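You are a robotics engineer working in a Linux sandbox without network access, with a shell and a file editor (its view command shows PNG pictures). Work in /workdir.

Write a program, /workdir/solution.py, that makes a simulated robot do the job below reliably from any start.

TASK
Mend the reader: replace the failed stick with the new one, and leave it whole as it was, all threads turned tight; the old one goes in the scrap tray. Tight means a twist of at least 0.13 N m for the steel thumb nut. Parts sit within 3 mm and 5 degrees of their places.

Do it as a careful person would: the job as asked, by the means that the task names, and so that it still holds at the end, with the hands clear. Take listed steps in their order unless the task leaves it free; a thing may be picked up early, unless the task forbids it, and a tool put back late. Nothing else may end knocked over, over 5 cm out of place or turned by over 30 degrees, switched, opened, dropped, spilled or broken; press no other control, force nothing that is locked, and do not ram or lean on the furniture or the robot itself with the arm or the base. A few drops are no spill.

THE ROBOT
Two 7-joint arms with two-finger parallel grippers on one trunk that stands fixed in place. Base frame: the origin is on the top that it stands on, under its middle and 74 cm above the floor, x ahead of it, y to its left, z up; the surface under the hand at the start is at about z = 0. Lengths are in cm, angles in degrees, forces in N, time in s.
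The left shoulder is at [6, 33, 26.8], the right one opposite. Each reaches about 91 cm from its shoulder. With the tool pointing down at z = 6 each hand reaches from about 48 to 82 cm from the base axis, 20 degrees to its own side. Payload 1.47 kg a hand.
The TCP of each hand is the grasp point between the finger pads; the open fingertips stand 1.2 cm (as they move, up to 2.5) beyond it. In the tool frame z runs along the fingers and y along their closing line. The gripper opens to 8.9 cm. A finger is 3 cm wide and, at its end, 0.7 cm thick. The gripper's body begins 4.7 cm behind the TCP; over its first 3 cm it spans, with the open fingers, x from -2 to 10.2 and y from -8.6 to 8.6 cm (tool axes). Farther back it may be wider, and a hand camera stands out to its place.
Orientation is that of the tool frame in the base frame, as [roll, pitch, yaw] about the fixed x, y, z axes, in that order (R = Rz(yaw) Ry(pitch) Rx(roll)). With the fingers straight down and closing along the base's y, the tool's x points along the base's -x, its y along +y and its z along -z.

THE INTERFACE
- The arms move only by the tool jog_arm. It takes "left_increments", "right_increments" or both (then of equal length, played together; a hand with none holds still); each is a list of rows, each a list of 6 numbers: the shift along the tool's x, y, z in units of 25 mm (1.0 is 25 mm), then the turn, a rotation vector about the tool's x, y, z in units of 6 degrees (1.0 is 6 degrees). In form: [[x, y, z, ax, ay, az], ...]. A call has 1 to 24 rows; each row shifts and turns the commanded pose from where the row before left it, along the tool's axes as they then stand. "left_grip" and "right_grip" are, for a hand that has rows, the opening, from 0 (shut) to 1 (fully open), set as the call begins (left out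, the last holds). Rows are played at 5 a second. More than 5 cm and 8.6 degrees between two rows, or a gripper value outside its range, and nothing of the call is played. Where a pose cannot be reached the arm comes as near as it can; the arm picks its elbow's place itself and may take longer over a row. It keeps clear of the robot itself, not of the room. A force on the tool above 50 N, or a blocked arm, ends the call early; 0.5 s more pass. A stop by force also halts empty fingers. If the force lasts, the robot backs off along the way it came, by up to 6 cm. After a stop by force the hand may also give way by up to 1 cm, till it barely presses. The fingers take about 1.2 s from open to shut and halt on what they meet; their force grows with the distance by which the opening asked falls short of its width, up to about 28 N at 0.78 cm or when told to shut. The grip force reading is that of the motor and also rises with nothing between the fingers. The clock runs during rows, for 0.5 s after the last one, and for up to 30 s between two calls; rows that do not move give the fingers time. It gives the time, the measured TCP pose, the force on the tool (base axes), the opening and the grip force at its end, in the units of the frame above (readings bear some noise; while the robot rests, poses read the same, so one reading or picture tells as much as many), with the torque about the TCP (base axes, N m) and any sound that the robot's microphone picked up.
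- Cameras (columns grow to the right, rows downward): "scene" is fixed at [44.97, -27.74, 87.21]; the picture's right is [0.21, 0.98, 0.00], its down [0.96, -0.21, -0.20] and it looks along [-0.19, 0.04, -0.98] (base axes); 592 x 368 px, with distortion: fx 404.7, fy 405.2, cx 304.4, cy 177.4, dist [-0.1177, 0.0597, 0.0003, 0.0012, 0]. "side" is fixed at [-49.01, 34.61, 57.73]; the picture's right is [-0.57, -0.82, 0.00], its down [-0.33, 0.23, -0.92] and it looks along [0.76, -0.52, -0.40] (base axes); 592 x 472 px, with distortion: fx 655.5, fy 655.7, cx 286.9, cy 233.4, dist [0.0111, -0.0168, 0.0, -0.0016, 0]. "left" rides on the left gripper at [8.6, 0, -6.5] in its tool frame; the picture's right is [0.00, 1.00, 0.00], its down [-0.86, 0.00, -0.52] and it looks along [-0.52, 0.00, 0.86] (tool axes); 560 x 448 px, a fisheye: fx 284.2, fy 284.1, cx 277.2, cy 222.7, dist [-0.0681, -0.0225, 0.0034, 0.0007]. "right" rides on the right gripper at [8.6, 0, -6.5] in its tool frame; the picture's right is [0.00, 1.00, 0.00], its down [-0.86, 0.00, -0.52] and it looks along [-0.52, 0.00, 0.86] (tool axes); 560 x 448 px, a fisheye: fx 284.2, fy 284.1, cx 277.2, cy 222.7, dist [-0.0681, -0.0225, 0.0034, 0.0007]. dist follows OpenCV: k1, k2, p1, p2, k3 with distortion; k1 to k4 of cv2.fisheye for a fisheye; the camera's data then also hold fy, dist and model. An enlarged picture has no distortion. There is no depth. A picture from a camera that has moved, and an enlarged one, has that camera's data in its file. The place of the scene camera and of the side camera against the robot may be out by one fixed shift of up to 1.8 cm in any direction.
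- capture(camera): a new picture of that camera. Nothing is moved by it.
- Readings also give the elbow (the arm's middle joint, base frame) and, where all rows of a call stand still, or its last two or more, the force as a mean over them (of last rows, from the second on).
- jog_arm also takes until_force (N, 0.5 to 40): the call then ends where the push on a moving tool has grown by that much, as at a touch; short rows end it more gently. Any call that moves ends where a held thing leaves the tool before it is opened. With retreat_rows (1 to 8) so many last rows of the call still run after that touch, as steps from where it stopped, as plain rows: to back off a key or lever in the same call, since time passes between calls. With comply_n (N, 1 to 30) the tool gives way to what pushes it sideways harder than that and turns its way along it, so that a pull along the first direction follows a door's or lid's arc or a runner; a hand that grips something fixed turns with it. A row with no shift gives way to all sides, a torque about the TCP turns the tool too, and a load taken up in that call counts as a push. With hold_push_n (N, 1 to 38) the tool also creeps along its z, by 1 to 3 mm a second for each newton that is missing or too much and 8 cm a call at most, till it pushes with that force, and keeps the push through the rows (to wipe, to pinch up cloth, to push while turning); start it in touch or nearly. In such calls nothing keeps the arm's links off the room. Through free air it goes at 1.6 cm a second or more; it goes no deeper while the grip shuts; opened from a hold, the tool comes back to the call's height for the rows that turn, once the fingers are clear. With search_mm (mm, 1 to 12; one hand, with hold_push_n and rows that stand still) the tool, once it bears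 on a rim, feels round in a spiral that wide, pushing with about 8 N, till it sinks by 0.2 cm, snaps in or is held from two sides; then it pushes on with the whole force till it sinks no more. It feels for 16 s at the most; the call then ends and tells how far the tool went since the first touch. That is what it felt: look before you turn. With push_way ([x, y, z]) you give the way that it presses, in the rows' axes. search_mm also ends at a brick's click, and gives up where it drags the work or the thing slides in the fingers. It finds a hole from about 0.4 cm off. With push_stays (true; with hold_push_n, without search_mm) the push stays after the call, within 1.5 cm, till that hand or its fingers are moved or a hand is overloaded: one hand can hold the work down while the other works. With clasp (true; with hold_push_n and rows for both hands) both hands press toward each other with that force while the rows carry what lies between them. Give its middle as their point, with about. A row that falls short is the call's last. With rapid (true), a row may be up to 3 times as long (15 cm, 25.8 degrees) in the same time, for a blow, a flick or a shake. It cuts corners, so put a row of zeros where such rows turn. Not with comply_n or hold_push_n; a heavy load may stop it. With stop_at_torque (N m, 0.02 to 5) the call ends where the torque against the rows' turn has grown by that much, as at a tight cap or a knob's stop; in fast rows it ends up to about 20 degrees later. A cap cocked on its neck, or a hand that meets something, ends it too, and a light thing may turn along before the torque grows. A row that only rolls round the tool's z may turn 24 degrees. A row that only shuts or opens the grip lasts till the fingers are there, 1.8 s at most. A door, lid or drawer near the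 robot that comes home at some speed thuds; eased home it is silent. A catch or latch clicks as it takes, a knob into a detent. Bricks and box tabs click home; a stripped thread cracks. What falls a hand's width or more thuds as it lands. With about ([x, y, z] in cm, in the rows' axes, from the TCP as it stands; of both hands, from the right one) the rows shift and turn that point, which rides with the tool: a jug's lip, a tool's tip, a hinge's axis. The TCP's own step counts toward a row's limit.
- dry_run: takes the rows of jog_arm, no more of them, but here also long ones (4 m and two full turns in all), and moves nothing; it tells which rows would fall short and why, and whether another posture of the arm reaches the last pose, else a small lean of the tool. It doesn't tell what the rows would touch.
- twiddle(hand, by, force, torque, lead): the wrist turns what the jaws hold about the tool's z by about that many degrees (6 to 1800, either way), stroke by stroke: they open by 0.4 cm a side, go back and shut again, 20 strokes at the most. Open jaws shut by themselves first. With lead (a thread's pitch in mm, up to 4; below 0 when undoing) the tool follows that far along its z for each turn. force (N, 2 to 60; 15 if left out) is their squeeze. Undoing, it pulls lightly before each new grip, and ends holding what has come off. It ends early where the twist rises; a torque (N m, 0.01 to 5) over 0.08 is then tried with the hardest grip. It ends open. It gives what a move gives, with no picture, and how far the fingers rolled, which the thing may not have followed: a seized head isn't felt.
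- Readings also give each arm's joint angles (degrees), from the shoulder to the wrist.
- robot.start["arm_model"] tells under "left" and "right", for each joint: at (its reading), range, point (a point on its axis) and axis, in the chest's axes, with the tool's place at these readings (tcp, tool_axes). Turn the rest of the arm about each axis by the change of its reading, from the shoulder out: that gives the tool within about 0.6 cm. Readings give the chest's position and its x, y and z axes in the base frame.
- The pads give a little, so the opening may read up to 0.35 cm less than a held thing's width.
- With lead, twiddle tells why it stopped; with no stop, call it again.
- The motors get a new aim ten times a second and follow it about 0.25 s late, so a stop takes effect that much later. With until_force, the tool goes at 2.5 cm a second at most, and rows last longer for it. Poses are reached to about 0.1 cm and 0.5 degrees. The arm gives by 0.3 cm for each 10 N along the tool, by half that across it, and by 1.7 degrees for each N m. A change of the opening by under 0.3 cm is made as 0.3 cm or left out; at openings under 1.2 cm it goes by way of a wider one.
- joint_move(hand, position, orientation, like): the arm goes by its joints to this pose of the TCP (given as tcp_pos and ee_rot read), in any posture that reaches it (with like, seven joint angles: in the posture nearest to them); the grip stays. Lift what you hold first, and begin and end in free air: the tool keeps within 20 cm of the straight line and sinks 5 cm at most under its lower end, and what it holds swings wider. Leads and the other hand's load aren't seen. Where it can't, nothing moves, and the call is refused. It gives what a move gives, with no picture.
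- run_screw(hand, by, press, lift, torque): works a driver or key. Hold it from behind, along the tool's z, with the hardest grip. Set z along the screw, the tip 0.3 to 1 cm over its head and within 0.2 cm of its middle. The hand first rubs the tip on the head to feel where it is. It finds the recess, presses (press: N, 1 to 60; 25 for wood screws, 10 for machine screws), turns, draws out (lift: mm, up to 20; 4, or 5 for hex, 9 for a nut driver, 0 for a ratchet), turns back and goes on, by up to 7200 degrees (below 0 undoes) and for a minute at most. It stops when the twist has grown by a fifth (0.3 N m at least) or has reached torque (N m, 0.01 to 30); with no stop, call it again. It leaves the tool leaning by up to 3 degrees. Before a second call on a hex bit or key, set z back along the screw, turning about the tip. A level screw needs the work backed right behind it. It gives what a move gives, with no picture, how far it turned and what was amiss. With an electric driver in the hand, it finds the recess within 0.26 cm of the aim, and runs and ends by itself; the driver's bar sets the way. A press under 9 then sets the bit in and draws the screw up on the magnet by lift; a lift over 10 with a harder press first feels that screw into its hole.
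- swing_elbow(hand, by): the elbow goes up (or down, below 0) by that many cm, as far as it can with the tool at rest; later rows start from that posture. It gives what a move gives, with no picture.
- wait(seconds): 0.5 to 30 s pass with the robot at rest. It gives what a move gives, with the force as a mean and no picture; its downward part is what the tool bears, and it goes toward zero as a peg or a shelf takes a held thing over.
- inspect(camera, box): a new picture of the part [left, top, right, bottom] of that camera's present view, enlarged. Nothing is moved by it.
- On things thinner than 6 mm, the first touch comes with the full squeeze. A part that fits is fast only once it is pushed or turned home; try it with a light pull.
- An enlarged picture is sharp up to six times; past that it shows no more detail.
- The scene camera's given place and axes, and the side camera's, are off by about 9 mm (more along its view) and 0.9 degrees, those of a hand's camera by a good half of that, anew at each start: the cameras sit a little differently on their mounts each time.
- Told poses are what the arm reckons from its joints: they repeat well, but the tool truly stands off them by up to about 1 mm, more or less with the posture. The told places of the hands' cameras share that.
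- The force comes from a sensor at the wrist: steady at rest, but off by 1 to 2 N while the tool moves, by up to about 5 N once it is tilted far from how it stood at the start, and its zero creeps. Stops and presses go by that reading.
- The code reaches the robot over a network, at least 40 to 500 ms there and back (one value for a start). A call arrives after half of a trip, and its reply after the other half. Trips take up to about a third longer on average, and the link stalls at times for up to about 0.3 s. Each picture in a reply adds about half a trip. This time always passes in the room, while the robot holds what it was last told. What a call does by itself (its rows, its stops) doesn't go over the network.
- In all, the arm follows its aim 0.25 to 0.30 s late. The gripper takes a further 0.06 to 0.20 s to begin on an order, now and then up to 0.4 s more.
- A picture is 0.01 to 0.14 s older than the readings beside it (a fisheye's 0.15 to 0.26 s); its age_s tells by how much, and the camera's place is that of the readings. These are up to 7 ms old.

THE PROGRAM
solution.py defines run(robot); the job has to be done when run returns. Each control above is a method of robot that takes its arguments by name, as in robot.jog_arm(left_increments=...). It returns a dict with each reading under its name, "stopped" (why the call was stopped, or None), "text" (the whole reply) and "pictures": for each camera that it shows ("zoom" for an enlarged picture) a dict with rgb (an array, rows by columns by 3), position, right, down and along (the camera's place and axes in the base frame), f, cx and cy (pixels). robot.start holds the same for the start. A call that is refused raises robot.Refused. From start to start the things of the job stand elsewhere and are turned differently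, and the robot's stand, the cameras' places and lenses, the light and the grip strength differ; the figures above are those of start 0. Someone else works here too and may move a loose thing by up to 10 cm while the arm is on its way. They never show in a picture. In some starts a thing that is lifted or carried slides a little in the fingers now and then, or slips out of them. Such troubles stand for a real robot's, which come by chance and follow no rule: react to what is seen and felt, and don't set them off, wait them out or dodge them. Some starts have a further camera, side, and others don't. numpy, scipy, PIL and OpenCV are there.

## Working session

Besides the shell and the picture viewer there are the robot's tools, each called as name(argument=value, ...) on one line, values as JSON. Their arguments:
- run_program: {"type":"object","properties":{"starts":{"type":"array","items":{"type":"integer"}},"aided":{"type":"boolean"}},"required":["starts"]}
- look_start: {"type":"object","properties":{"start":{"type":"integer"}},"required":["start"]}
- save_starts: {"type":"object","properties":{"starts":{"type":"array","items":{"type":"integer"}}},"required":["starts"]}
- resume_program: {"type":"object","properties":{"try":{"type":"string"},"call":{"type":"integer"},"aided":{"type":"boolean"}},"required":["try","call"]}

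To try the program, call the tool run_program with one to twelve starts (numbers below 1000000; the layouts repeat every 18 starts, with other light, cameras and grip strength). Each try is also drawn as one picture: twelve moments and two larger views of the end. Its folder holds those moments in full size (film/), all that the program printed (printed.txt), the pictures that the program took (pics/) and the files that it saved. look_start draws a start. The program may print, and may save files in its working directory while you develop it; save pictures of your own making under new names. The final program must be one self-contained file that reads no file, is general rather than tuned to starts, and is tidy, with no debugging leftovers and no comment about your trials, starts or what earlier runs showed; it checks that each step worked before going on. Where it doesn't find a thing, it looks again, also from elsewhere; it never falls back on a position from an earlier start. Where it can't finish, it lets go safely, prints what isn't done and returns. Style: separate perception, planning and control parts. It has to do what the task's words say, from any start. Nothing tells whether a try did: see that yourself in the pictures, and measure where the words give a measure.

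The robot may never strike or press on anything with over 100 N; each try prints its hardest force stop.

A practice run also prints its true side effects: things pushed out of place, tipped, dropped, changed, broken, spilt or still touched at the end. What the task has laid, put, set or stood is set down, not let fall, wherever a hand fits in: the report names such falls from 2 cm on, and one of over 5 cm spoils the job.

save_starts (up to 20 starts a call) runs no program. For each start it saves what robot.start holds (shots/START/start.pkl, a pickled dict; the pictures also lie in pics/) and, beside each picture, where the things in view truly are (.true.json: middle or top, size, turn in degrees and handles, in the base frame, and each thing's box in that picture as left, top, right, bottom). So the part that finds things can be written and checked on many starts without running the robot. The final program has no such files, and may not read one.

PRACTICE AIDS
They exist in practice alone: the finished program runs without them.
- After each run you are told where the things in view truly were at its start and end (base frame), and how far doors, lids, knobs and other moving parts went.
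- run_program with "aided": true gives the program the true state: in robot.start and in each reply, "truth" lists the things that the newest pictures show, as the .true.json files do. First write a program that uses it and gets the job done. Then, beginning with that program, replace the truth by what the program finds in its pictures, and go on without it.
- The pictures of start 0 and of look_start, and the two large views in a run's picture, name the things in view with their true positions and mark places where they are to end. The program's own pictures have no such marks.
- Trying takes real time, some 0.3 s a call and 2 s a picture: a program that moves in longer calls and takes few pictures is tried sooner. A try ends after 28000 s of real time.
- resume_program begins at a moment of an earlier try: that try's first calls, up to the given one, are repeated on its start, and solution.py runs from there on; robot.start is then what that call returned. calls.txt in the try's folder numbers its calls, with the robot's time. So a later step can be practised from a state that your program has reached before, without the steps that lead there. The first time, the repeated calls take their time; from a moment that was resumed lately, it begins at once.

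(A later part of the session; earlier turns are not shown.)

```bash
cd /workdir && wc -l src/*.py && grep -n "def stroke" -A 120 src/50_job.py | head -220
```

```text
   176 src/00_head.py
   287 src/10_parts.py
   250 src/20_vision.py
   244 src/25_search.py
   139 src/27_world.py
    99 src/30_arms.py
   300 src/33_planner.py
   209 src/36_grasps.py
   277 src/40_arm.py
   234 src/43_scout.py
   313 src/46_handler.py
   416 src/50_job.py
  2944 total
87:    def stroke(self, arm, way, firm, **options):
88-        """Shuts the jaws and rolls them through one stroke, a firm one slowly; way 1 tightens and -1 undoes."""
89-        rows, squeeze = (12, 1.0) if firm else (2, 0.4)
90-        roll = [0, 0, 0, 0, 0, way * 2 * self.SWING / rows]
91-        stopped = arm.jog([STILL] + [roll] * rows, NUT_GRASP.width - squeeze, **options)
92-        if abs(arm.opening - NUT_GRASP.width) > 0.3:
93-            raise Failure("the nut is not between the fingers")
94-        return stopped
95-
96-    def swing_back(self, arm, start):
97-        roll = np.clip(between(arm.aim, start)[5] / 2, -24, 24)
98-        arm.jog([STILL] + [[0, 0, 0, 0, 0, roll]] * 2, NUT_GRASP.width + 0.6)
99-
100-    def loosen(self, arm, start):
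101-        """Undoes a nut in firm strokes until one meets no more twist; tells whether that came about."""
102-        for _ in range(5):
103-            self.stroke(arm, -1, firm=True)
104-            self.swing_back(arm, start)
105-            stopped = self.stroke(arm, -1, firm=True, stop_at_torque=self.JUST_TIGHT)
106-            self.swing_back(arm, start)
107-            if not stopped:
108-                return True
109-        return False
110-
111-    def unscrew(self, nut):
112-        arm, start = self.grab_nut(nut, -1)
113-        if not self.loosen(arm, start):
114-            raise Failure(f"the {nut} is too tight for the fingers")
115-        for count in range(3, 80):
116-            self.stroke(arm, -1, firm=False)
117-            if count >= 42 and count % 3 == 0 and self.light_pull(arm) < 1.6:
118-                arm.grip(NUT_GRASP.opening)
119-                arm.rise(self.HOVER)
120-                self.world.put(nut, raised(self.seats[nut], THREAD_LENGTH), "reader")
121-                return
122-            self.swing_back(arm, start)
123-        raise Failure(f"the {nut} does not come off its thread")
124-
125-    def remove_nut(self, nut):
126-        if self.world.parent(nut) == "reader":
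127-            self.unscrew(nut)
128-        self.transfer(nut)
129-
130-    @staticmethod
131-    def light_pull(arm):
132-        """Pulls lightly at what the jaws hold and lets it down again; gives the force that it withstood."""
133-        rest, lift = arm.force, arm.step_along(UP, 0.13)
134-        arm.jog([lift, lift, STILL, STILL])
135-        pull = rest[2] - arm.force[2]
136-        arm.jog([-lift, -lift])
137-        return pull
138-
139-    def fit_nut(self, nut):
140-        self.transfer(nut, [Place("reader", raised(self.seats[nut], THREAD_LENGTH))], self.start_nut, self.SWING)
141-
142-    def start_nut(self, arm, pose):
143-        """Lowers a nut onto its thread.  One that is upside down, which doesn't show, sinks past the thread's start."""
144-        if not self.thread_on(arm, pose, STUD_TOP - pose[2, 3]):
145-            return False
146-        arm.feel(raised(arm.aim, -self.height_over(arm, pose) - THREAD_LENGTH), 5, 0.1)
147-        if self.height_over(arm, pose) < -0.27:
148-            self.turn_over(arm.load)
149-            self.fallen[arm.load] = []
150-            return False
151-        return self.height_over(arm, pose) < 0.18
152-
153-    def run_down(self, arm, start):
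154-        """Turns a nut until two strokes in a row have ended at the full twist; tells whether they did."""
155-        stops = 0
156-        for count in range(70):
157-            twist = self.TIGHT if count < 56 else self.JUST_TIGHT
158-            stopped = self.stroke(arm, 1, firm=stops > 0 or not 0 < count < 40, stop_at_torque=twist)
159-            stops = stops + 1 if stopped and "torque" in stopped else 0
160-            if stops == 2:      # a stop swings the hand back a little, so a short roll forward comes last
161-                arm.jog([[0, 0, 0, 0, 0, min(6, 2 * self.SWING - between(start, arm.aim)[5])], STILL])
162-                return True
163-            self.swing_back(arm, start)
164-        return False
165-
166-    def tighten(self, nut):
167-        for _ in range(2):
168-            arm, start = self.grab_nut(nut, 1)
169-            tight = self.run_down(arm, start)
170-            arm.grip(NUT_GRASP.opening)
171-            arm.rise(self.HOVER)
172-            self.world.put(nut, self.seats[nut], "reader")
173-            self.locate(arm, nut, self.seat(nut))
174-            seen = self.refit(arm, nut, (0.5, 0.5, 0, 0, 0, 0))
175-            if tight and seen and near(nut, self.seat(nut), self.world.pose(nut), 0.25, 4):
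176-                return
177-        raise Failure(f"the {nut} does not come tight on the hood")
178-
179-    # ---- covers
180-
181-    def fit_cover(self, name):
182-        place = Place("reader", self.seats[name])
183-        self.transfer(name, [place], functools.partial(self.slide_on, depth=STUD_TOP - place.offset[2, 3]))
184-
185-    # ---- work with two hands
186-
187-    def take_places(self, holds, works):
188-        """Brings one hand near a hold on the reader and the other near its work on it.
189-
190-        Gives the holding arm, its tool pose, the working arm and its pose in the reader's frame.
191-        """
192-        world = self.world
193-        for _ in range(4):
194-            hand, *chosen = self.planner.choose_pair(*[[(world.pose("reader") @ pose, *rest) for pose, *rest in options]
195-                                                       for options in (holds, works)])
196-            holder, worker = self.use(hand), self.arms[other_hand(hand)]
197-            hold, work = holds[chosen[0]], works[chosen[1]]
198-            if self.stand_by(holder, *hold[:2]):
199-                tool = world.pose("reader") @ hold[0]
200-                if self.stand_by(worker, *work[:2]):
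201-                    return holder, tool, worker, work[0]
202-            self.stand_back(holder, worker)
203-        raise Failure("the hands do not get to their places at the reader")
204-
205-    def stand_by(self, arm, pose, opening):
206-        tool = self.world.pose("reader") @ pose
207-        arm.grip(opening)
```

```bash
cd /workdir && cat dev/p_kick.py && cat dev/tail.py | head -150
```

```text
N = int(os.getcwd().split('start')[-1])
def truth(name): return [(t['centre'], t['tilt'], t['yaw']) for t in robot.truth if t['name'] == name and 'centre' in t]

def kick(job, robot, pairs):
    nut = 'second nut'; rnd = np.random.default_rng(N)
    R = lambda a: [0, 0, 0, 0, 0, a]
    arm, start = job.grab_nut(nut, -1); S = dict(mid=start @ turn(z=-23.5), arm=arm)
    def angle():
        arm = S['arm']; robot.capture(camera=arm.name)
        t = min([t for t in robot.truth if t['name'] == 'steel thumb nut'], key=lambda t: np.linalg.norm(np.array(t['centre']) - place_of(arm.pose)))
        r = [t for t in robot.truth if t['name'] in ('reader base', 'fan hood')][0]
        S['r'] = r['centre'][:2], r['yaw']
        d = t['yaw'] - r['yaw']; S.setdefault('zero', 180 * round(d / 180))
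        return round((d - S['zero'] + 100) % 360 - 100)
    def regrab():
        S['arm'].grip(3.2); S['arm'].rise(job.HOVER)
        S['arm'], start = job.grab_nut(nut, -1); S['mid'] = start @ turn(z=-23.5)
    def goto(pose, opening):
        arm = S['arm']; d = between(arm.aim, pose); n = int(abs(d[5]) / 8) + 1
        rows, here = [], arm.aim
        for k in range(n):
            rows.append(between(here, pose) / (n - k)); here = nudge(here, rows[-1])
        arm.jog([STILL] + rows, opening)
    def jit(): return nudge(S['mid'] @ turn(z=23.5), rnd.normal(0, 1, 6) * [.05, .07, .04, .3, .3, .5])
    def strokes(way, kind, n):
        arm = S['arm']
        for _ in range(n):
            if kind in ('slow', 'fast'):
                goto(S['mid'] @ turn(z=-way * 23.5), 2.8); k = 12 if kind == 'slow' else 2
                arm.jog([STILL] + [R(way * 47 / k)] * k, 0.0)
            elif kind == 'wedge':
                away = np.sign((place_of(S['mid']) - place_of(job.world.pose('reader'))) @ S['mid'][:3, 0]); x = -1.2 * away
                goto(S['mid'] @ turn(z=-way * 10), 2.8); goto(S['mid'] @ turn(z=-way * 10) @ shift(x), 2.8)
                arm.jog([STILL] + [between(shift(x), turn(z=way * 6) @ shift(x))] * 7, 0.0)
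            else:
                if abs(between(S['mid'], arm.aim)[5]) > 19: goto(S['mid'], 2.8)
                goto(S['mid'] @ turn(z=-way * 17), kind)
                arm.jog([R(way * 17)] * 2, 0.0)
        t = arm.torque[2]; arm.grip(2.8); a = angle()
        if kind == 'wedge': regrab()
        return a, t
    def series(way, plan, done):
        out = []
        for kind, n in plan:
            a, t = strokes(way, kind, n); out.append(f'{kind}x{n}:{a}')
            if done(a): break
        _print('tighten' if way > 0 else 'undo', *out, S['r']); return a
    CURE = [('slow', 2), ('fast', 4), (3.4, 4), (4.3, 4), (4.7, 4), (4.3, 6), ('wedge', 1), ('wedge', 2)]
    def reset(a):
        for _ in range(11):
            if abs(a) <= 3: break
            turn_by = float(np.clip(a, -30, 30)); phase = (-a + 16 + turn_by / 2 + 15) % 30 - 15 - turn_by / 2
            goto(S['mid'] @ turn(z=float(np.clip(phase, -23, 23 - max(turn_by, 0)))), 2.8)
            k = int(abs(turn_by) / 8) + 1
            S['arm'].jog([STILL] + [R(turn_by / k)] * k, 1.1); S['arm'].grip(2.8); a = angle()
        return a
    hist = []; a = angle()
    for k in range(2 * pairs):
        kind = 'AB'[k % 2]; before = a; ws = []
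        goto(jit(), 3.2)
        for i in range(4):
            S['arm'].jog([STILL] if kind == 'A' else [STILL] + [R(-3.9)] * 4 + [R(5.0)] * 2, 1.1); ws.append(S['arm'].opening)
            goto(jit(), 3.2)
        a = angle(); hist.append(f'{kind}{before}>{a}')
        if a - before < -16:
            _print('KICK', kind, before, a, ws); a = series(-1, CURE, lambda b, a=a: b > a + 12)
            if a < -16: _print('stuck'); break
        a = reset(a)
    _print(*hist)
    plans = [[('fast', 4), (3.4, 4), (4.3, 4), (4.7, 4), (4.3, 6)], [(4.3, 4), (4.3, 4), (4.7, 4), (3.4, 4), ('fast', 4)]]
    a = series(1, plans[N % 2] + [('wedge', 2)] * 4, lambda a: a <= -38)
    series(-1, CURE, lambda b: b > a + 12)

def tray(job, robot, name, x, y, yaw):
    w = job.world
    if name in NUTS: job.remove_nut(name)
    places = [Place('tray', flat(x * s, y * t, 2.0, yaw + k)) for s in (1, -1) for t in (1, -1) for k in (0, 180)]
    arm = job.take(name, places); place = job.carry_to(arm, places)
    arm.feel(raised(job.tool_for(arm, w.at(place)), 0.5), 5, 0.4)
    w.put(name, levelled(w.pose(name))); arm.grip(3.2)
    log('PRINT', 'now righting')
    job.find_fallen(name); _print('dropped', place_of(inverse(w.pose('tray')) @ w.pose(name)), lean_of(w.pose(name)), truth('scrap tray'))
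    job.transfer(name)
    _print('got out', place_of(w.pose(name)), truth(TRUE[name]), truth('scrap tray'))

try:
    if N == 212: tray(job, robot, 'new stick', 0.8, 1.8, 0)
    elif N == 214: tray(job, robot, 'new stick', 0.5, 1.3, 8)
    elif N == 215: tray(job, robot, 'first nut', 4.7, 2.1, 0)
    else: kick(job, robot, 16)
except Failure as e: _print('FAILED', e)
except Exception: _print(traceback.format_exc()[-900:])
raise SystemExit


# ---------------------------------------------------------------- DEV TAIL (not in the final build)
import os, pickle, json, time, traceback
np.set_printoptions(precision=2, suppress=True, linewidth=200)
_LOG = None; _R = None; _print = print
TRUE = {"reader": "reader base", "hood": "fan hood", "heat sink": "heat sink", "plug": "retaining plug", "old stick": "failed stick",
        "new stick": "new stick", "tray": "scrap tray", "first nut": "steel thumb nut", "second nut": "steel thumb nut"}
MIDDLE = {"reader": (0, 0, 1.95), "hood": (0, 0, 1.2), "heat sink": (0, 0, .85), "plug": (0, 0, .22), "old stick": (-.28, 0, .4),
          "new stick": (-.28, 0, .4), "tray": (0, 0, 1.1), "first nut": (0, 0, .55), "second nut": (0, 0, .55)}
def log(*a):
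    _LOG.write(f'{_R.n:4d} {_R.t:6.1f} ' + ' '.join(str(x) for x in a) + '\n'); _LOG.flush()
def print(*a):
    _print(f'[{_R.n} {_R.t:.0f}s]', *a); log('PRINT', *a)
def vs_truth(name, pose):
    T = [t for t in (_R.truth or []) if t['name'] == TRUE[name] and 'centre' in t]
    if not T: return ''
    c = carry(pose, MIDDLE[name]); t = min(T, key=lambda t: np.linalg.norm(c - t['centre']))
    dy = wrap(2 * (yaw_of(pose) - t['yaw'] + 90 * ('stick' in name))) / 2
    return f"ERR {c - t['centre']} yaw {dy:.1f} tilt {t['tilt']}"
class Proxy:
    def __init__(s, robot):
        s.robot, s.Refused, s.n, s.t, s.truth, s.last = robot, robot.Refused, 0, robot.start['time_s'], robot.start.get('truth'), dict(robot.start)
        s.start = robot.start
    def __getattr__(s, name):
        def call(**k):
            s.n += 1
            try: r = getattr(s.robot, name)(**k)
            except s.Refused as e:
                log('REFUSED', name, e); raise
            s.t = r.get('time_s', s.t); s.truth = r.get('truth') or s.truth
            s.last.update({a: b for a, b in r.items() if a not in ('pictures', 'truth')})
            hands = [h for h in HANDS if h + '_increments' in k or k.get('hand') == h]
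            for h in hands:
                rows = np.array(k.get(h + '_increments', [[0] * 6])) * Arm.ROW_UNITS
                opts = {a: (round(b * 8.9, 2) if a.endswith('grip') else b) for a, b in k.items() if not a.endswith('increments') and a not in ('hand', 'position', 'orientation', 'like', 'push_way')}
                log(' ', name[:5], h[0], len(rows), rows.sum(0), *[f'{a.split("_")[-1]}={b}' for a, b in opts.items()], '->', r[h + '_tcp_pos'], r[h + '_ee_rot'], 'F', r[h + '_force'], 'T', r[h + '_wrist_torque'], 'w', r[h + '_grip_width'],
                    ('q ' + str(np.round(r[h + '_joint angles']).astype(int)) if np.abs(rows[:, :3]).sum() > 5 or name == 'joint_move' else ''), ('HEARD ' + str(r['heard'])) if r.get('heard') else '', ('STOP ' + r['stopped'][:110]) if r.get('stopped') else '')
            if not hands and name == 'wait': log('  wait', *[(r[h + '_force'], r[h + '_wrist_torque']) for h in HANDS], r.get('heard') or '')
            elif not hands and r.get('heard'): log('  HEARD', r['heard'])
            return r
        return call
def overlay(view, shape, pose, tag, others=()):
    o = Outline(view, shape, pose, 3, others); im = np.ascontiguousarray(view.rgb[:, :, ::-1])
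    if len(o.points):
        e, s = o.nearest_edges(np.zeros(len(o.points)), 1.5); tol = max(1., .03 * view.scale(place_of(pose)))
        for p, ee, ss in zip(o.pixels, e, s):
            cv2.circle(im, tuple(int(v) for v in p * 16), 18, (0, 255, 0) if abs(ee) < tol and ss > .35 else (0, 0, 255), -1, cv2.LINE_AA, 4)
    cv2.putText(im, f'{_R.n} {tag}', (3, 16), 0, .55, (0, 255, 255), 2)
    cv2.imwrite(f'o_{_R.n:04d}.jpg', im)
_views = {}
def _keep(view, **k):
    pickle.dump(dict(lens=view.lens, png=cv2.imencode('.png', view.rgb)[1], pose=view.pose, tool=view.tool, truth=_R.truth, places=dict(_JOB.world.places),
                     screens=[(s.normals, s.offsets) for s in view.screens if isinstance(s, Solid)], **k), open(f'v_{_R.n:04d}.pkl', 'wb'))
_view = Scout.view
def _v(self, arm, points=None):
    v = _views['last'] = _view(self, arm, points); return v
Scout.view = _v
_rate = Scout.rate
def _r(self, arm, name, guess, focus=None):
    rating, pose = _rate(self, arm, name, guess, focus)
    log('RATE', name, arm and arm.name, f'{rating:.2f}', place_of(pose), f'yaw {yaw_of(pose):.1f}', 'moved', between(guess, pose), vs_truth(name, pose))
    overlay(_views['last'], self.world.shape(name), pose, f'{name} {rating:.2f}', self.world.solids(without=[name, *self.world.riders(name)]))
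    _keep(_views['last'], kind='rate', name=name, guess=guess, result=pose)
    return Sighting(rating, pose)
Scout.rate = _r
_refit = Scout.refit
def _f(self, arm, name, *spans):
    _views['fits'] = []; before = self.world.pose(name); ok = _refit(self, arm, name, *spans); pose = self.world.pose(name)
    fit = min(_views['fits'], key=lambda f: apart(f.pose, pose)[0]) if ok else _views['fit']
    log('REFIT', name, 'on', self.world.parent(name), ok, f'rating {fit.found:.2f}', 'moved', between(before, fit.pose), vs_truth(name, fit.pose))
    overlay(_views['last'], SHAPES[name], fit.pose, f'refit {name} {fit.found:.2f}', self.world.solids(without=[name]))
    _keep(_views['last'], kind='refit', name=name, guess=before, result=fit.pose, spans=spans)
    return ok
Scout.refit = _f
_fit_fallen = fit_fallen
def fit_fallen(views, shape, guess, others, random):
    t = time.process_time(); rating, pose = _fit_fallen(views, shape, guess, others, random); name = next(n for n, s in FALLEN_SHAPES.items() if s is shape)
    if rating > 0.4 or len(views) > 1: log('FALLEN', name, len(views), f'{rating:.2f}', place_of(pose), f'yaw {yaw_of(pose):.1f} lean {lean_of(pose):.1f}', vs_truth(name, pose))
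    if _views.get('best', (0, 0))[0] != _R.n or rating > _views['best'][1]:
        _views['best'] = _R.n, rating
        overlay(views[-1], shape, pose, f'fallen {name} {rating:.2f}', others); _keep(views[-1], kind='fallen', name=name, guess=guess, result=pose)
    return Sighting(rating, pose)
_search_fallen = search_fallen
def search_fallen(view, name, middle, reach, height_at, count):
    r = _search_fallen(view, name, middle, reach, height_at, count)
    if count > 1:
        _keep(view, kind='search', name=name, middle=middle, reach=reach)
        log('SEARCH_FALLEN', name, middle, len(r), [(t['centre'], t['tilt']) for t in _R.truth or [] if t['name'] == TRUE[name] and 'centre' in t])
    return r
_jog = Arm.jog; _carries = collections.Counter(); _armed = {}
def _j(self, steps, opening=None, **options):
    if self.load and self.load in _armed and len(steps) > 5:
        share = _armed.pop(self.load); k = max(2, int(share * len(steps))); _jog(self, steps[:k]); log('INJECT DROP', self.load, place_of(self.world.pose(self.load)))
        w = GRASPS[self.load].width
        for width in (w + 1.6, w + 1.6, w - 1):
            self.call('jog_arm', **{self.name + '_increments': [[0] * 6], self.name + '_grip': width / 8.9})
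        self.track(self.aim, 'the held thing left the tool'); return 'left'
    return _jog(self, steps, opening, **options)
Arm.jog = _j
_carry_to = Handler.carry_to
def _c(self, arm, places, swing=0.0):
    _carries[arm.load] += 1
    for item in str(_CFG.get('drop', '')).split(','):
        f = item.split(':')
        if len(f) == 4 and os.getcwd().endswith('start' + f[0]) and f[1] == arm.load and int(f[2]) == _carries[arm.load]: _armed[arm.load] = float(f[3])
    return _carry_to(self, arm, places, swing)
Handler.carry_to = _c
_feel = Arm.feel; _lose = {'left': 1}
def _fl(self, pose, force, pace):
    r = _feel(self, pose, force, pace)
    if (force, pace) == (8, 0.2) and _lose['left'] and os.getcwd().split('start')[-1] in str(_CFG.get('lose', '')).split(','):
        _lose['left'] = 0; log('INJECT LOSS of the plug')
        for width in (3, 3, 0.47): self.call('jog_arm', **{self.name + '_increments': [[0] * 6], self.name + '_grip': width / 8.9})
    return r
Arm.feel = _fl
_best_fit = best_fit
def best_fit(*a, **k):
    r = _best_fit(*a, **k); _views['fit'] = Fit(r[1], 0, r[0]); _views.setdefault('fits', []).append(_views['fit']); return r
_fit_mount = fit_mount
def fit_mount(views, shape, poses, mount):
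    r = _fit_mount(views, shape, poses, mount)
    log('MOUNT', len(views), between(mount, r[0]), f'miss {r[2]:.2f}', place_of(r[1]), yaw_of(r[1]).round(2), vs_truth('reader', r[1])); return r
def _trace(cls, name, show=lambda a, r: ''):
    f = getattr(cls, name)
    def g(self, *a, **k):
        t = time.process_time()
        try: r = f(self, *a, **k)
        except Failure as e:
            log('FAIL in', name, e); raise
        log(name.upper(), show(a, r), f'cpu {time.process_time() - t:.1f}'); return r
    setattr(cls, name, g)
_trace(Planner, 'route', lambda a, r: (a[0], place_of(a[1]), f'top {max(p[2, 3] for p in r[0]):.1f} cost {r[1]:.1f}'))
_trace(Planner, 'approach', lambda a, r: (r[1].round(), f'{r[2]:.1f}'))
_trace(Planner, 'choose_visit', lambda a, r: r); _trace(Planner, 'choose_pair', lambda a, r: r)
for _n in ('come_down', 'close_on', 'set_down', 'thread_on', 'slide_on', 'confirm', 'move_part'): _trace(Handler, _n, lambda a, r: r)
_trace(Job, 'start_nut', lambda a, r: (r, round(_JOB.height_over(*a), 2), [(t['centre'], t['tilt']) for t in _R.truth or [] if t['name'] == 'steel thumb nut']))
_trace(Handler, 'drag', lambda a, r: a)
for _n in ('loosen', 'run_down', 'join_in', 'press_plug', 'plug_holds'): _trace(Job, _n, lambda a, r: r)
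_trace(Mover, 'travel', lambda a, r: r or 'BLOCKED')
for _n in ('find', 'discover', 'find_fallen'): _trace(Scout, _n, lambda a, r: a[-1])
_trace(Scout, 'locate', lambda a, r: r or 'MOVED')
for _n in ('urge', 'bear'): _trace(Arm, _n, lambda a, r: (r, [(h, x.push) for h, x in _JOB.arms.items() if not x.at_rest]))
def _floor_png(job):
    f = job.floor; im = np.zeros((*f.grid.shape, 3), np.uint8); im[f.known] = 90; im[f.clutter] = (0, 0, 200)
    im[..., 1] = np.maximum(im[..., 1], np.clip(f.terrain(job.world) * 25, 0, 255)); cv2.imwrite('floor.png', im.transpose(1, 0, 2))
def _state(job):
    return dict(places=dict(job.world.places), floor={k: getattr(job.floor, k) for k in ('known', 'clutter', 'heights')}, n=_R.n, t=_R.t, last=dict(_R.last), aims={h: a.aim for h, a in job.arms.items()},
                arms={h: (a.mount, a.at_rest) for h, a in job.arms.items()}, extra={k: v for k, v in job.__dict__.items() if k not in ('world', 'floor', 'arms', 'planner', 'parking', 'overhead', 'robot', 'fallen')})
_Job = Job
```

```bash
cd /workdir && grep -l twiddle dev/*.py src*/*.py 2>/dev/null | head; grep -h twiddle dev/p_*.py | cut -c1-220 | head; ls dev; sed -n 1,86p src/50_job.py
```

```text
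dev/p_power.py
dev/p_twist.py
        back(); r = robot.twiddle(hand=arm.name, **k); arm.read(r); arm.aim = arm.pose; show(f'twiddle {r["stopped"]}')
        r = robot.twiddle(hand=arm.name, **k); arm.read(r); arm.aim = arm.pose
__pycache__
build.py
counts.py
crop.py
ed.py
ev.sh
first.py
flips.py
give.py
lg.sh
lib.py
lowrate.py
m.png
m1.py
m2.pkl
m2.png
m2.py
measure.py
mont.py
mount_r1.pkl
nuts.py
offline.py
p_dry.py
p_kick.py
p_mix.py
p_power.py
p_stiff.py
p_twist.py
p_zone.py
prof.py
raw.py
scenes0.png
scenes1.png
shapes0.py
t_180.py
t_184.py
t_184b.py
t_body.py
t_clear.py
t_col.py
t_drag.py
t_fallen.py
t_fgrasp.py
t_fill.py
t_flip.py
t_flip2.py
t_flip3.py
t_floor.py
t_fold.py
t_gaps.py
t_hand.py
t_over.py
t_pair.py
t_park.py
t_plan.py
t_plug.py
t_plug2.py
t_plug3.py
t_reach.py
t_refit.py
t_regress.py
t_search.py
t_sep.py
t_table.py
t_tray.py
t_under.py
t_under2.py
t_under3.py
t_views.py
tail.py
truth.py
undefined.py
views.py
wig.py


# ======================================================================================
# The job
# ======================================================================================

class Job(Handler):
    SWING = 23.5        # how far the jaws may roll to each side beside the hood
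    TIGHT, JUST_TIGHT = 0.22, 0.17      # N m, the second for jaws that slip; the task asks for 0.13 at least
    PLUG_HOLDS, STICK_HOLDS = (36, 38, 40), (25, 32, 36)    # how hard the reader is held down, from try to try

    def __init__(self, robot):
        super().__init__(robot)
        self.seats = dict(SEATS)

    def steps(self):
        first, second = NUTS
        return [("find the reader, the new stick and the tray", self.survey),
                ("take the first nut off", lambda: self.remove_nut(first)),
                ("take the second nut off", lambda: self.remove_nut(second)),
                ("take the hood off", lambda: self.transfer("hood")),
                ("take the heat sink off", lambda: self.transfer("heat sink")),
                ("look into the reader", self.look_inside),
                ("pull the plug", self.pull_plug),
                ("put the plug aside", lambda: self.transfer("plug")),
                ("draw the old stick from its socket", self.unseat_stick),
                ("put the old stick in the tray", self.scrap_stick),
                ("lay the new stick in", self.lay_stick),
                ("push the new stick home", self.seat_stick),
                ("push the plug in", self.fit_plug),
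                ("put the heat sink on", lambda: self.fit_cover("heat sink")),
                ("put the hood on", lambda: self.fit_cover("hood")),
                ("put the first nut on", lambda: self.fit_nut(first)),
                ("tighten the first nut", lambda: self.tighten(first)),
                ("put the second nut on", lambda: self.fit_nut(second)),
                ("tighten the second nut", lambda: self.tighten(second)),
                ("check the work", self.check)]

    def seat(self, name):
        return self.world.pose("reader") @ self.seats[name]

    # ---- finding things

    def survey(self):
        world = self.world
        for name in SEATS:
            if name != "new stick":
                world.put(name, SEATS[name], "reader")
        self.discover("reader")
        self.map_table()
        for hand in HANDS[::-1]:
            self.calibrate(self.use(hand))
        self.align_overhead()
        self.discover("tray")
        self.discover("new stick")
        self.map_table()

    def look_over(self, name):
        """Looks at a thing from straight above; gives the arm that did."""
        for _ in range(4):
            pose = self.world.pose(name)
            arm = self.hover_over(place_of(pose), 12, yaw_of(pose) + np.arange(0, 360, 45))
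            if self.locate(arm, name):
                return arm
        raise Failure(f"the {name} does not stay where it is seen")

    def look_inside(self):
        """Only the open reader shows at which end its socket is."""
        before = self.world.pose("reader")
        self.look_over("reader")
        if apart(before, self.world.pose("reader"))[1] > 90:
            for name in ("heat sink", "hood", *NUTS):
                self.seats[name] = turn(z=180) @ self.seats[name]

    # ---- nuts

    def grab_nut(self, nut, way):
        """Puts open jaws round a nut, rolled back for a stroke; gives the arm and that pose."""
        for _ in range(3):
            arm, grasp = self.reach_for(nut, swing=self.SWING)
            start = self.seat(nut) @ grasp @ turn(z=-way * self.SWING)
            if self.come_down(arm, start):
                return arm, start
            arm.rise(self.HOVER)
        raise Failure(f"the fingers can't get round the {nut}")
```

```bash
cd /workdir && for r in runs/05[3-6]_start*; do echo -n "$r: "; grep -c "LOOSEN" $r/log.txt | tr '\n' ' '; grep -h "LOOSEN False" $r/log.txt | tr '\n' ' '; tail -n 2 $r/printed.txt | cut -c1-110 | tr '\n' '|'; echo; done
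```

```text
runs/053_start178: 2 [848 1711s] The reader is mended.|END calls 848 sim 1711 real 2627 cpu 74|
runs/053_start179: 2 [855 1751s] The reader is mended.|END calls 855 sim 1751 real 2790 cpu 68|
runs/053_start180: 2 [502 1018s] Not done: lay the new stick in; push the new stick home; push the plug in; put the heat sink on; p|END calls 502 sim 1018 real 1679 cpu 218|
runs/053_start181: 2 [852 1571s] The reader is mended.|END calls 852 sim 1571 real 2501 cpu 70|
runs/053_start182: 2 [836 1522s] The reader is mended.|END calls 836 sim 1522 real 2417 cpu 69|
runs/053_start183: 2 [836 1506s] The reader is mended.|END calls 836 sim 1506 real 2448 cpu 72|
runs/053_start184: 2 [1470 3011s] The reader is mended.|END calls 1470 sim 3011 real 4385 cpu 490|
runs/053_start185: 2 [914 2214s] The reader is mended.|END calls 914 sim 2214 real 3261 cpu 100|
runs/053_start186: 2 [874 1726s] The reader is mended.|END calls 874 sim 1726 real 2701 cpu 84|
runs/053_start187: 2 [835 1640s] The reader is mended.|END calls 835 sim 1640 real 2572 cpu 69|
runs/053_start195: 2 [1160 2272s] Not done: put the hood on; put the first nut on; tighten the first nut; put the second nut on; ti|END calls 1160 sim 2272 real 3123 cpu 211|
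runs/053_start213: 2 [914 1901s] The reader is mended.|END calls 914 sim 1901 real 2808 cpu 85|
runs/054_start188: 2 [877 1622s] The reader is mended.|END calls 877 sim 1622 real 2539 cpu 84|
runs/054_start189: 2 [876 1672s] The reader is mended.|END calls 876 sim 1672 real 2560 cpu 68|
runs/054_start190: 2 [847 1727s] The reader is mended.|END calls 847 sim 1727 real 2543 cpu 68|
runs/054_start191: 2 [855 1566s] The reader is mended.|END calls 855 sim 1566 real 2414 cpu 69|
runs/054_start192: 2 [976 1672s] The reader is mended.|END calls 976 sim 1672 real 2644 cpu 67|
runs/054_start193: 2 [912 1706s] The reader is mended.|END calls 912 sim 1706 real 2531 cpu 98|
runs/054_start194: 2 [847 1489s] The reader is mended.|END calls 847 sim 1489 real 2284 cpu 69|
runs/054_start196: 2 [844 1518s] The reader is mended.|END calls 844 sim 1518 real 2342 cpu 74|
runs/054_start197: 2 [857 1584s] The reader is mended.|END calls 857 sim 1584 real 2323 cpu 69|
runs/054_start198: 2 [875 1624s] The reader is mended.|END calls 875 sim 1624 real 2389 cpu 88|
runs/054_start216: 2 [942 1922s] The reader is mended.|END calls 942 sim 1922 real 2778 cpu 109|
runs/054_start231: 2 [883 1749s] The reader is mended.|END calls 883 sim 1749 real 2528 cpu 71|
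runs/055_start199: 2 [830 1647s] The reader is mended.|END calls 830 sim 1647 real 2209 cpu 63|
runs/055_start200: 2 [834 1548s] The reader is mended.|END calls 834 sim 1548 real 2185 cpu 62|
runs/055_start201: 2 [845 1756s] The reader is mended.|END calls 845 sim 1756 real 2327 cpu 68|
runs/055_start202: 2 [866 1555s] The reader is mended.|END calls 866 sim 1555 real 2171 cpu 65|
runs/055_start203: 2 [839 1521s] The reader is mended.|END calls 839 sim 1521 real 2041 cpu 65|
runs/055_start204: 2 [873 1683s] The reader is mended.|END calls 873 sim 1683 real 2240 cpu 70|
runs/055_start205: 2 [842 1544s] The reader is mended.|END calls 842 sim 1544 real 2135 cpu 60|
runs/055_start206: 2 [898 1949s] The reader is mended.|END calls 898 sim 1949 real 2602 cpu 82|
runs/055_start207: 2 [991 2012s] The reader is mended.|END calls 991 sim 2012 real 2669 cpu 135|
runs/055_start208: 2 [856 1665s] The reader is mended.|END calls 856 sim 1665 real 2277 cpu 64|
runs/055_start209: 2 [864 1778s] The reader is mended.|END calls 864 sim 1778 real 2385 cpu 75|
runs/055_start210: 2 [886 1925s] The reader is mended.|END calls 886 sim 1925 real 2568 cpu 100|
runs/056_start211: 2 [922 1713s] The reader is mended.|END calls 922 sim 1713 real 2289 cpu 83|
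runs/056_start212: 4  203  378.4 LOOSEN False cpu 0.1  230  433.4 LOOSEN False cpu 0.0  257  488.0 LOOSEN False cpu 0.1 [262 506s] Not done: take the second nut off; take the hood off; take the heat sink off; look into the reader;|END calls 262 sim 506 real 696 cpu 25|
runs/056_start214: 2 [857 1526s] The reader is mended.|END calls 857 sim 1526 real 2049 cpu 75|
runs/056_start215: 2 [861 1856s] The reader is mended.|END calls 861 sim 1856 real 2440 cpu 71|
runs/056_start217: 2 [839 1515s] The reader is mended.|END calls 839 sim 1515 real 2081 cpu 69|
runs/056_start218: 2 [915 1834s] The reader is mended.|END calls 915 sim 1834 real 2495 cpu 109|
runs/056_start219: 2 [1273 3055s] The reader is mended.|END calls 1273 sim 3055 real 4694 cpu 1106|
runs/056_start220: 2 [879 1564s] The reader is mended.|END calls 879 sim 1564 real 2178 cpu 109|
runs/056_start221: 2 [1002 2747s] Not done: lay the new stick in; push the new stick home; push the plug in; put the heat sink on; |END calls 1002 sim 2747 real 3284 cpu 780|
runs/056_start222: 2 [854 1555s] The reader is mended.|END calls 854 sim 1555 real 2140 cpu 71|
runs/056_start224: 2 [875 1731s] The reader is mended.|END calls 875 sim 1731 real 2281 cpu 86|
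runs/056_start249: 4  223  427.6 LOOSEN False cpu 0.0  250  483.7 LOOSEN False cpu 0.1  277  540.1 LOOSEN False cpu 0.1 [282 556s] Not done: take the second nut off; take the hood off; take the heat sink off; look into the reader;|END calls 282 sim 556 real 784 cpu 34|
```

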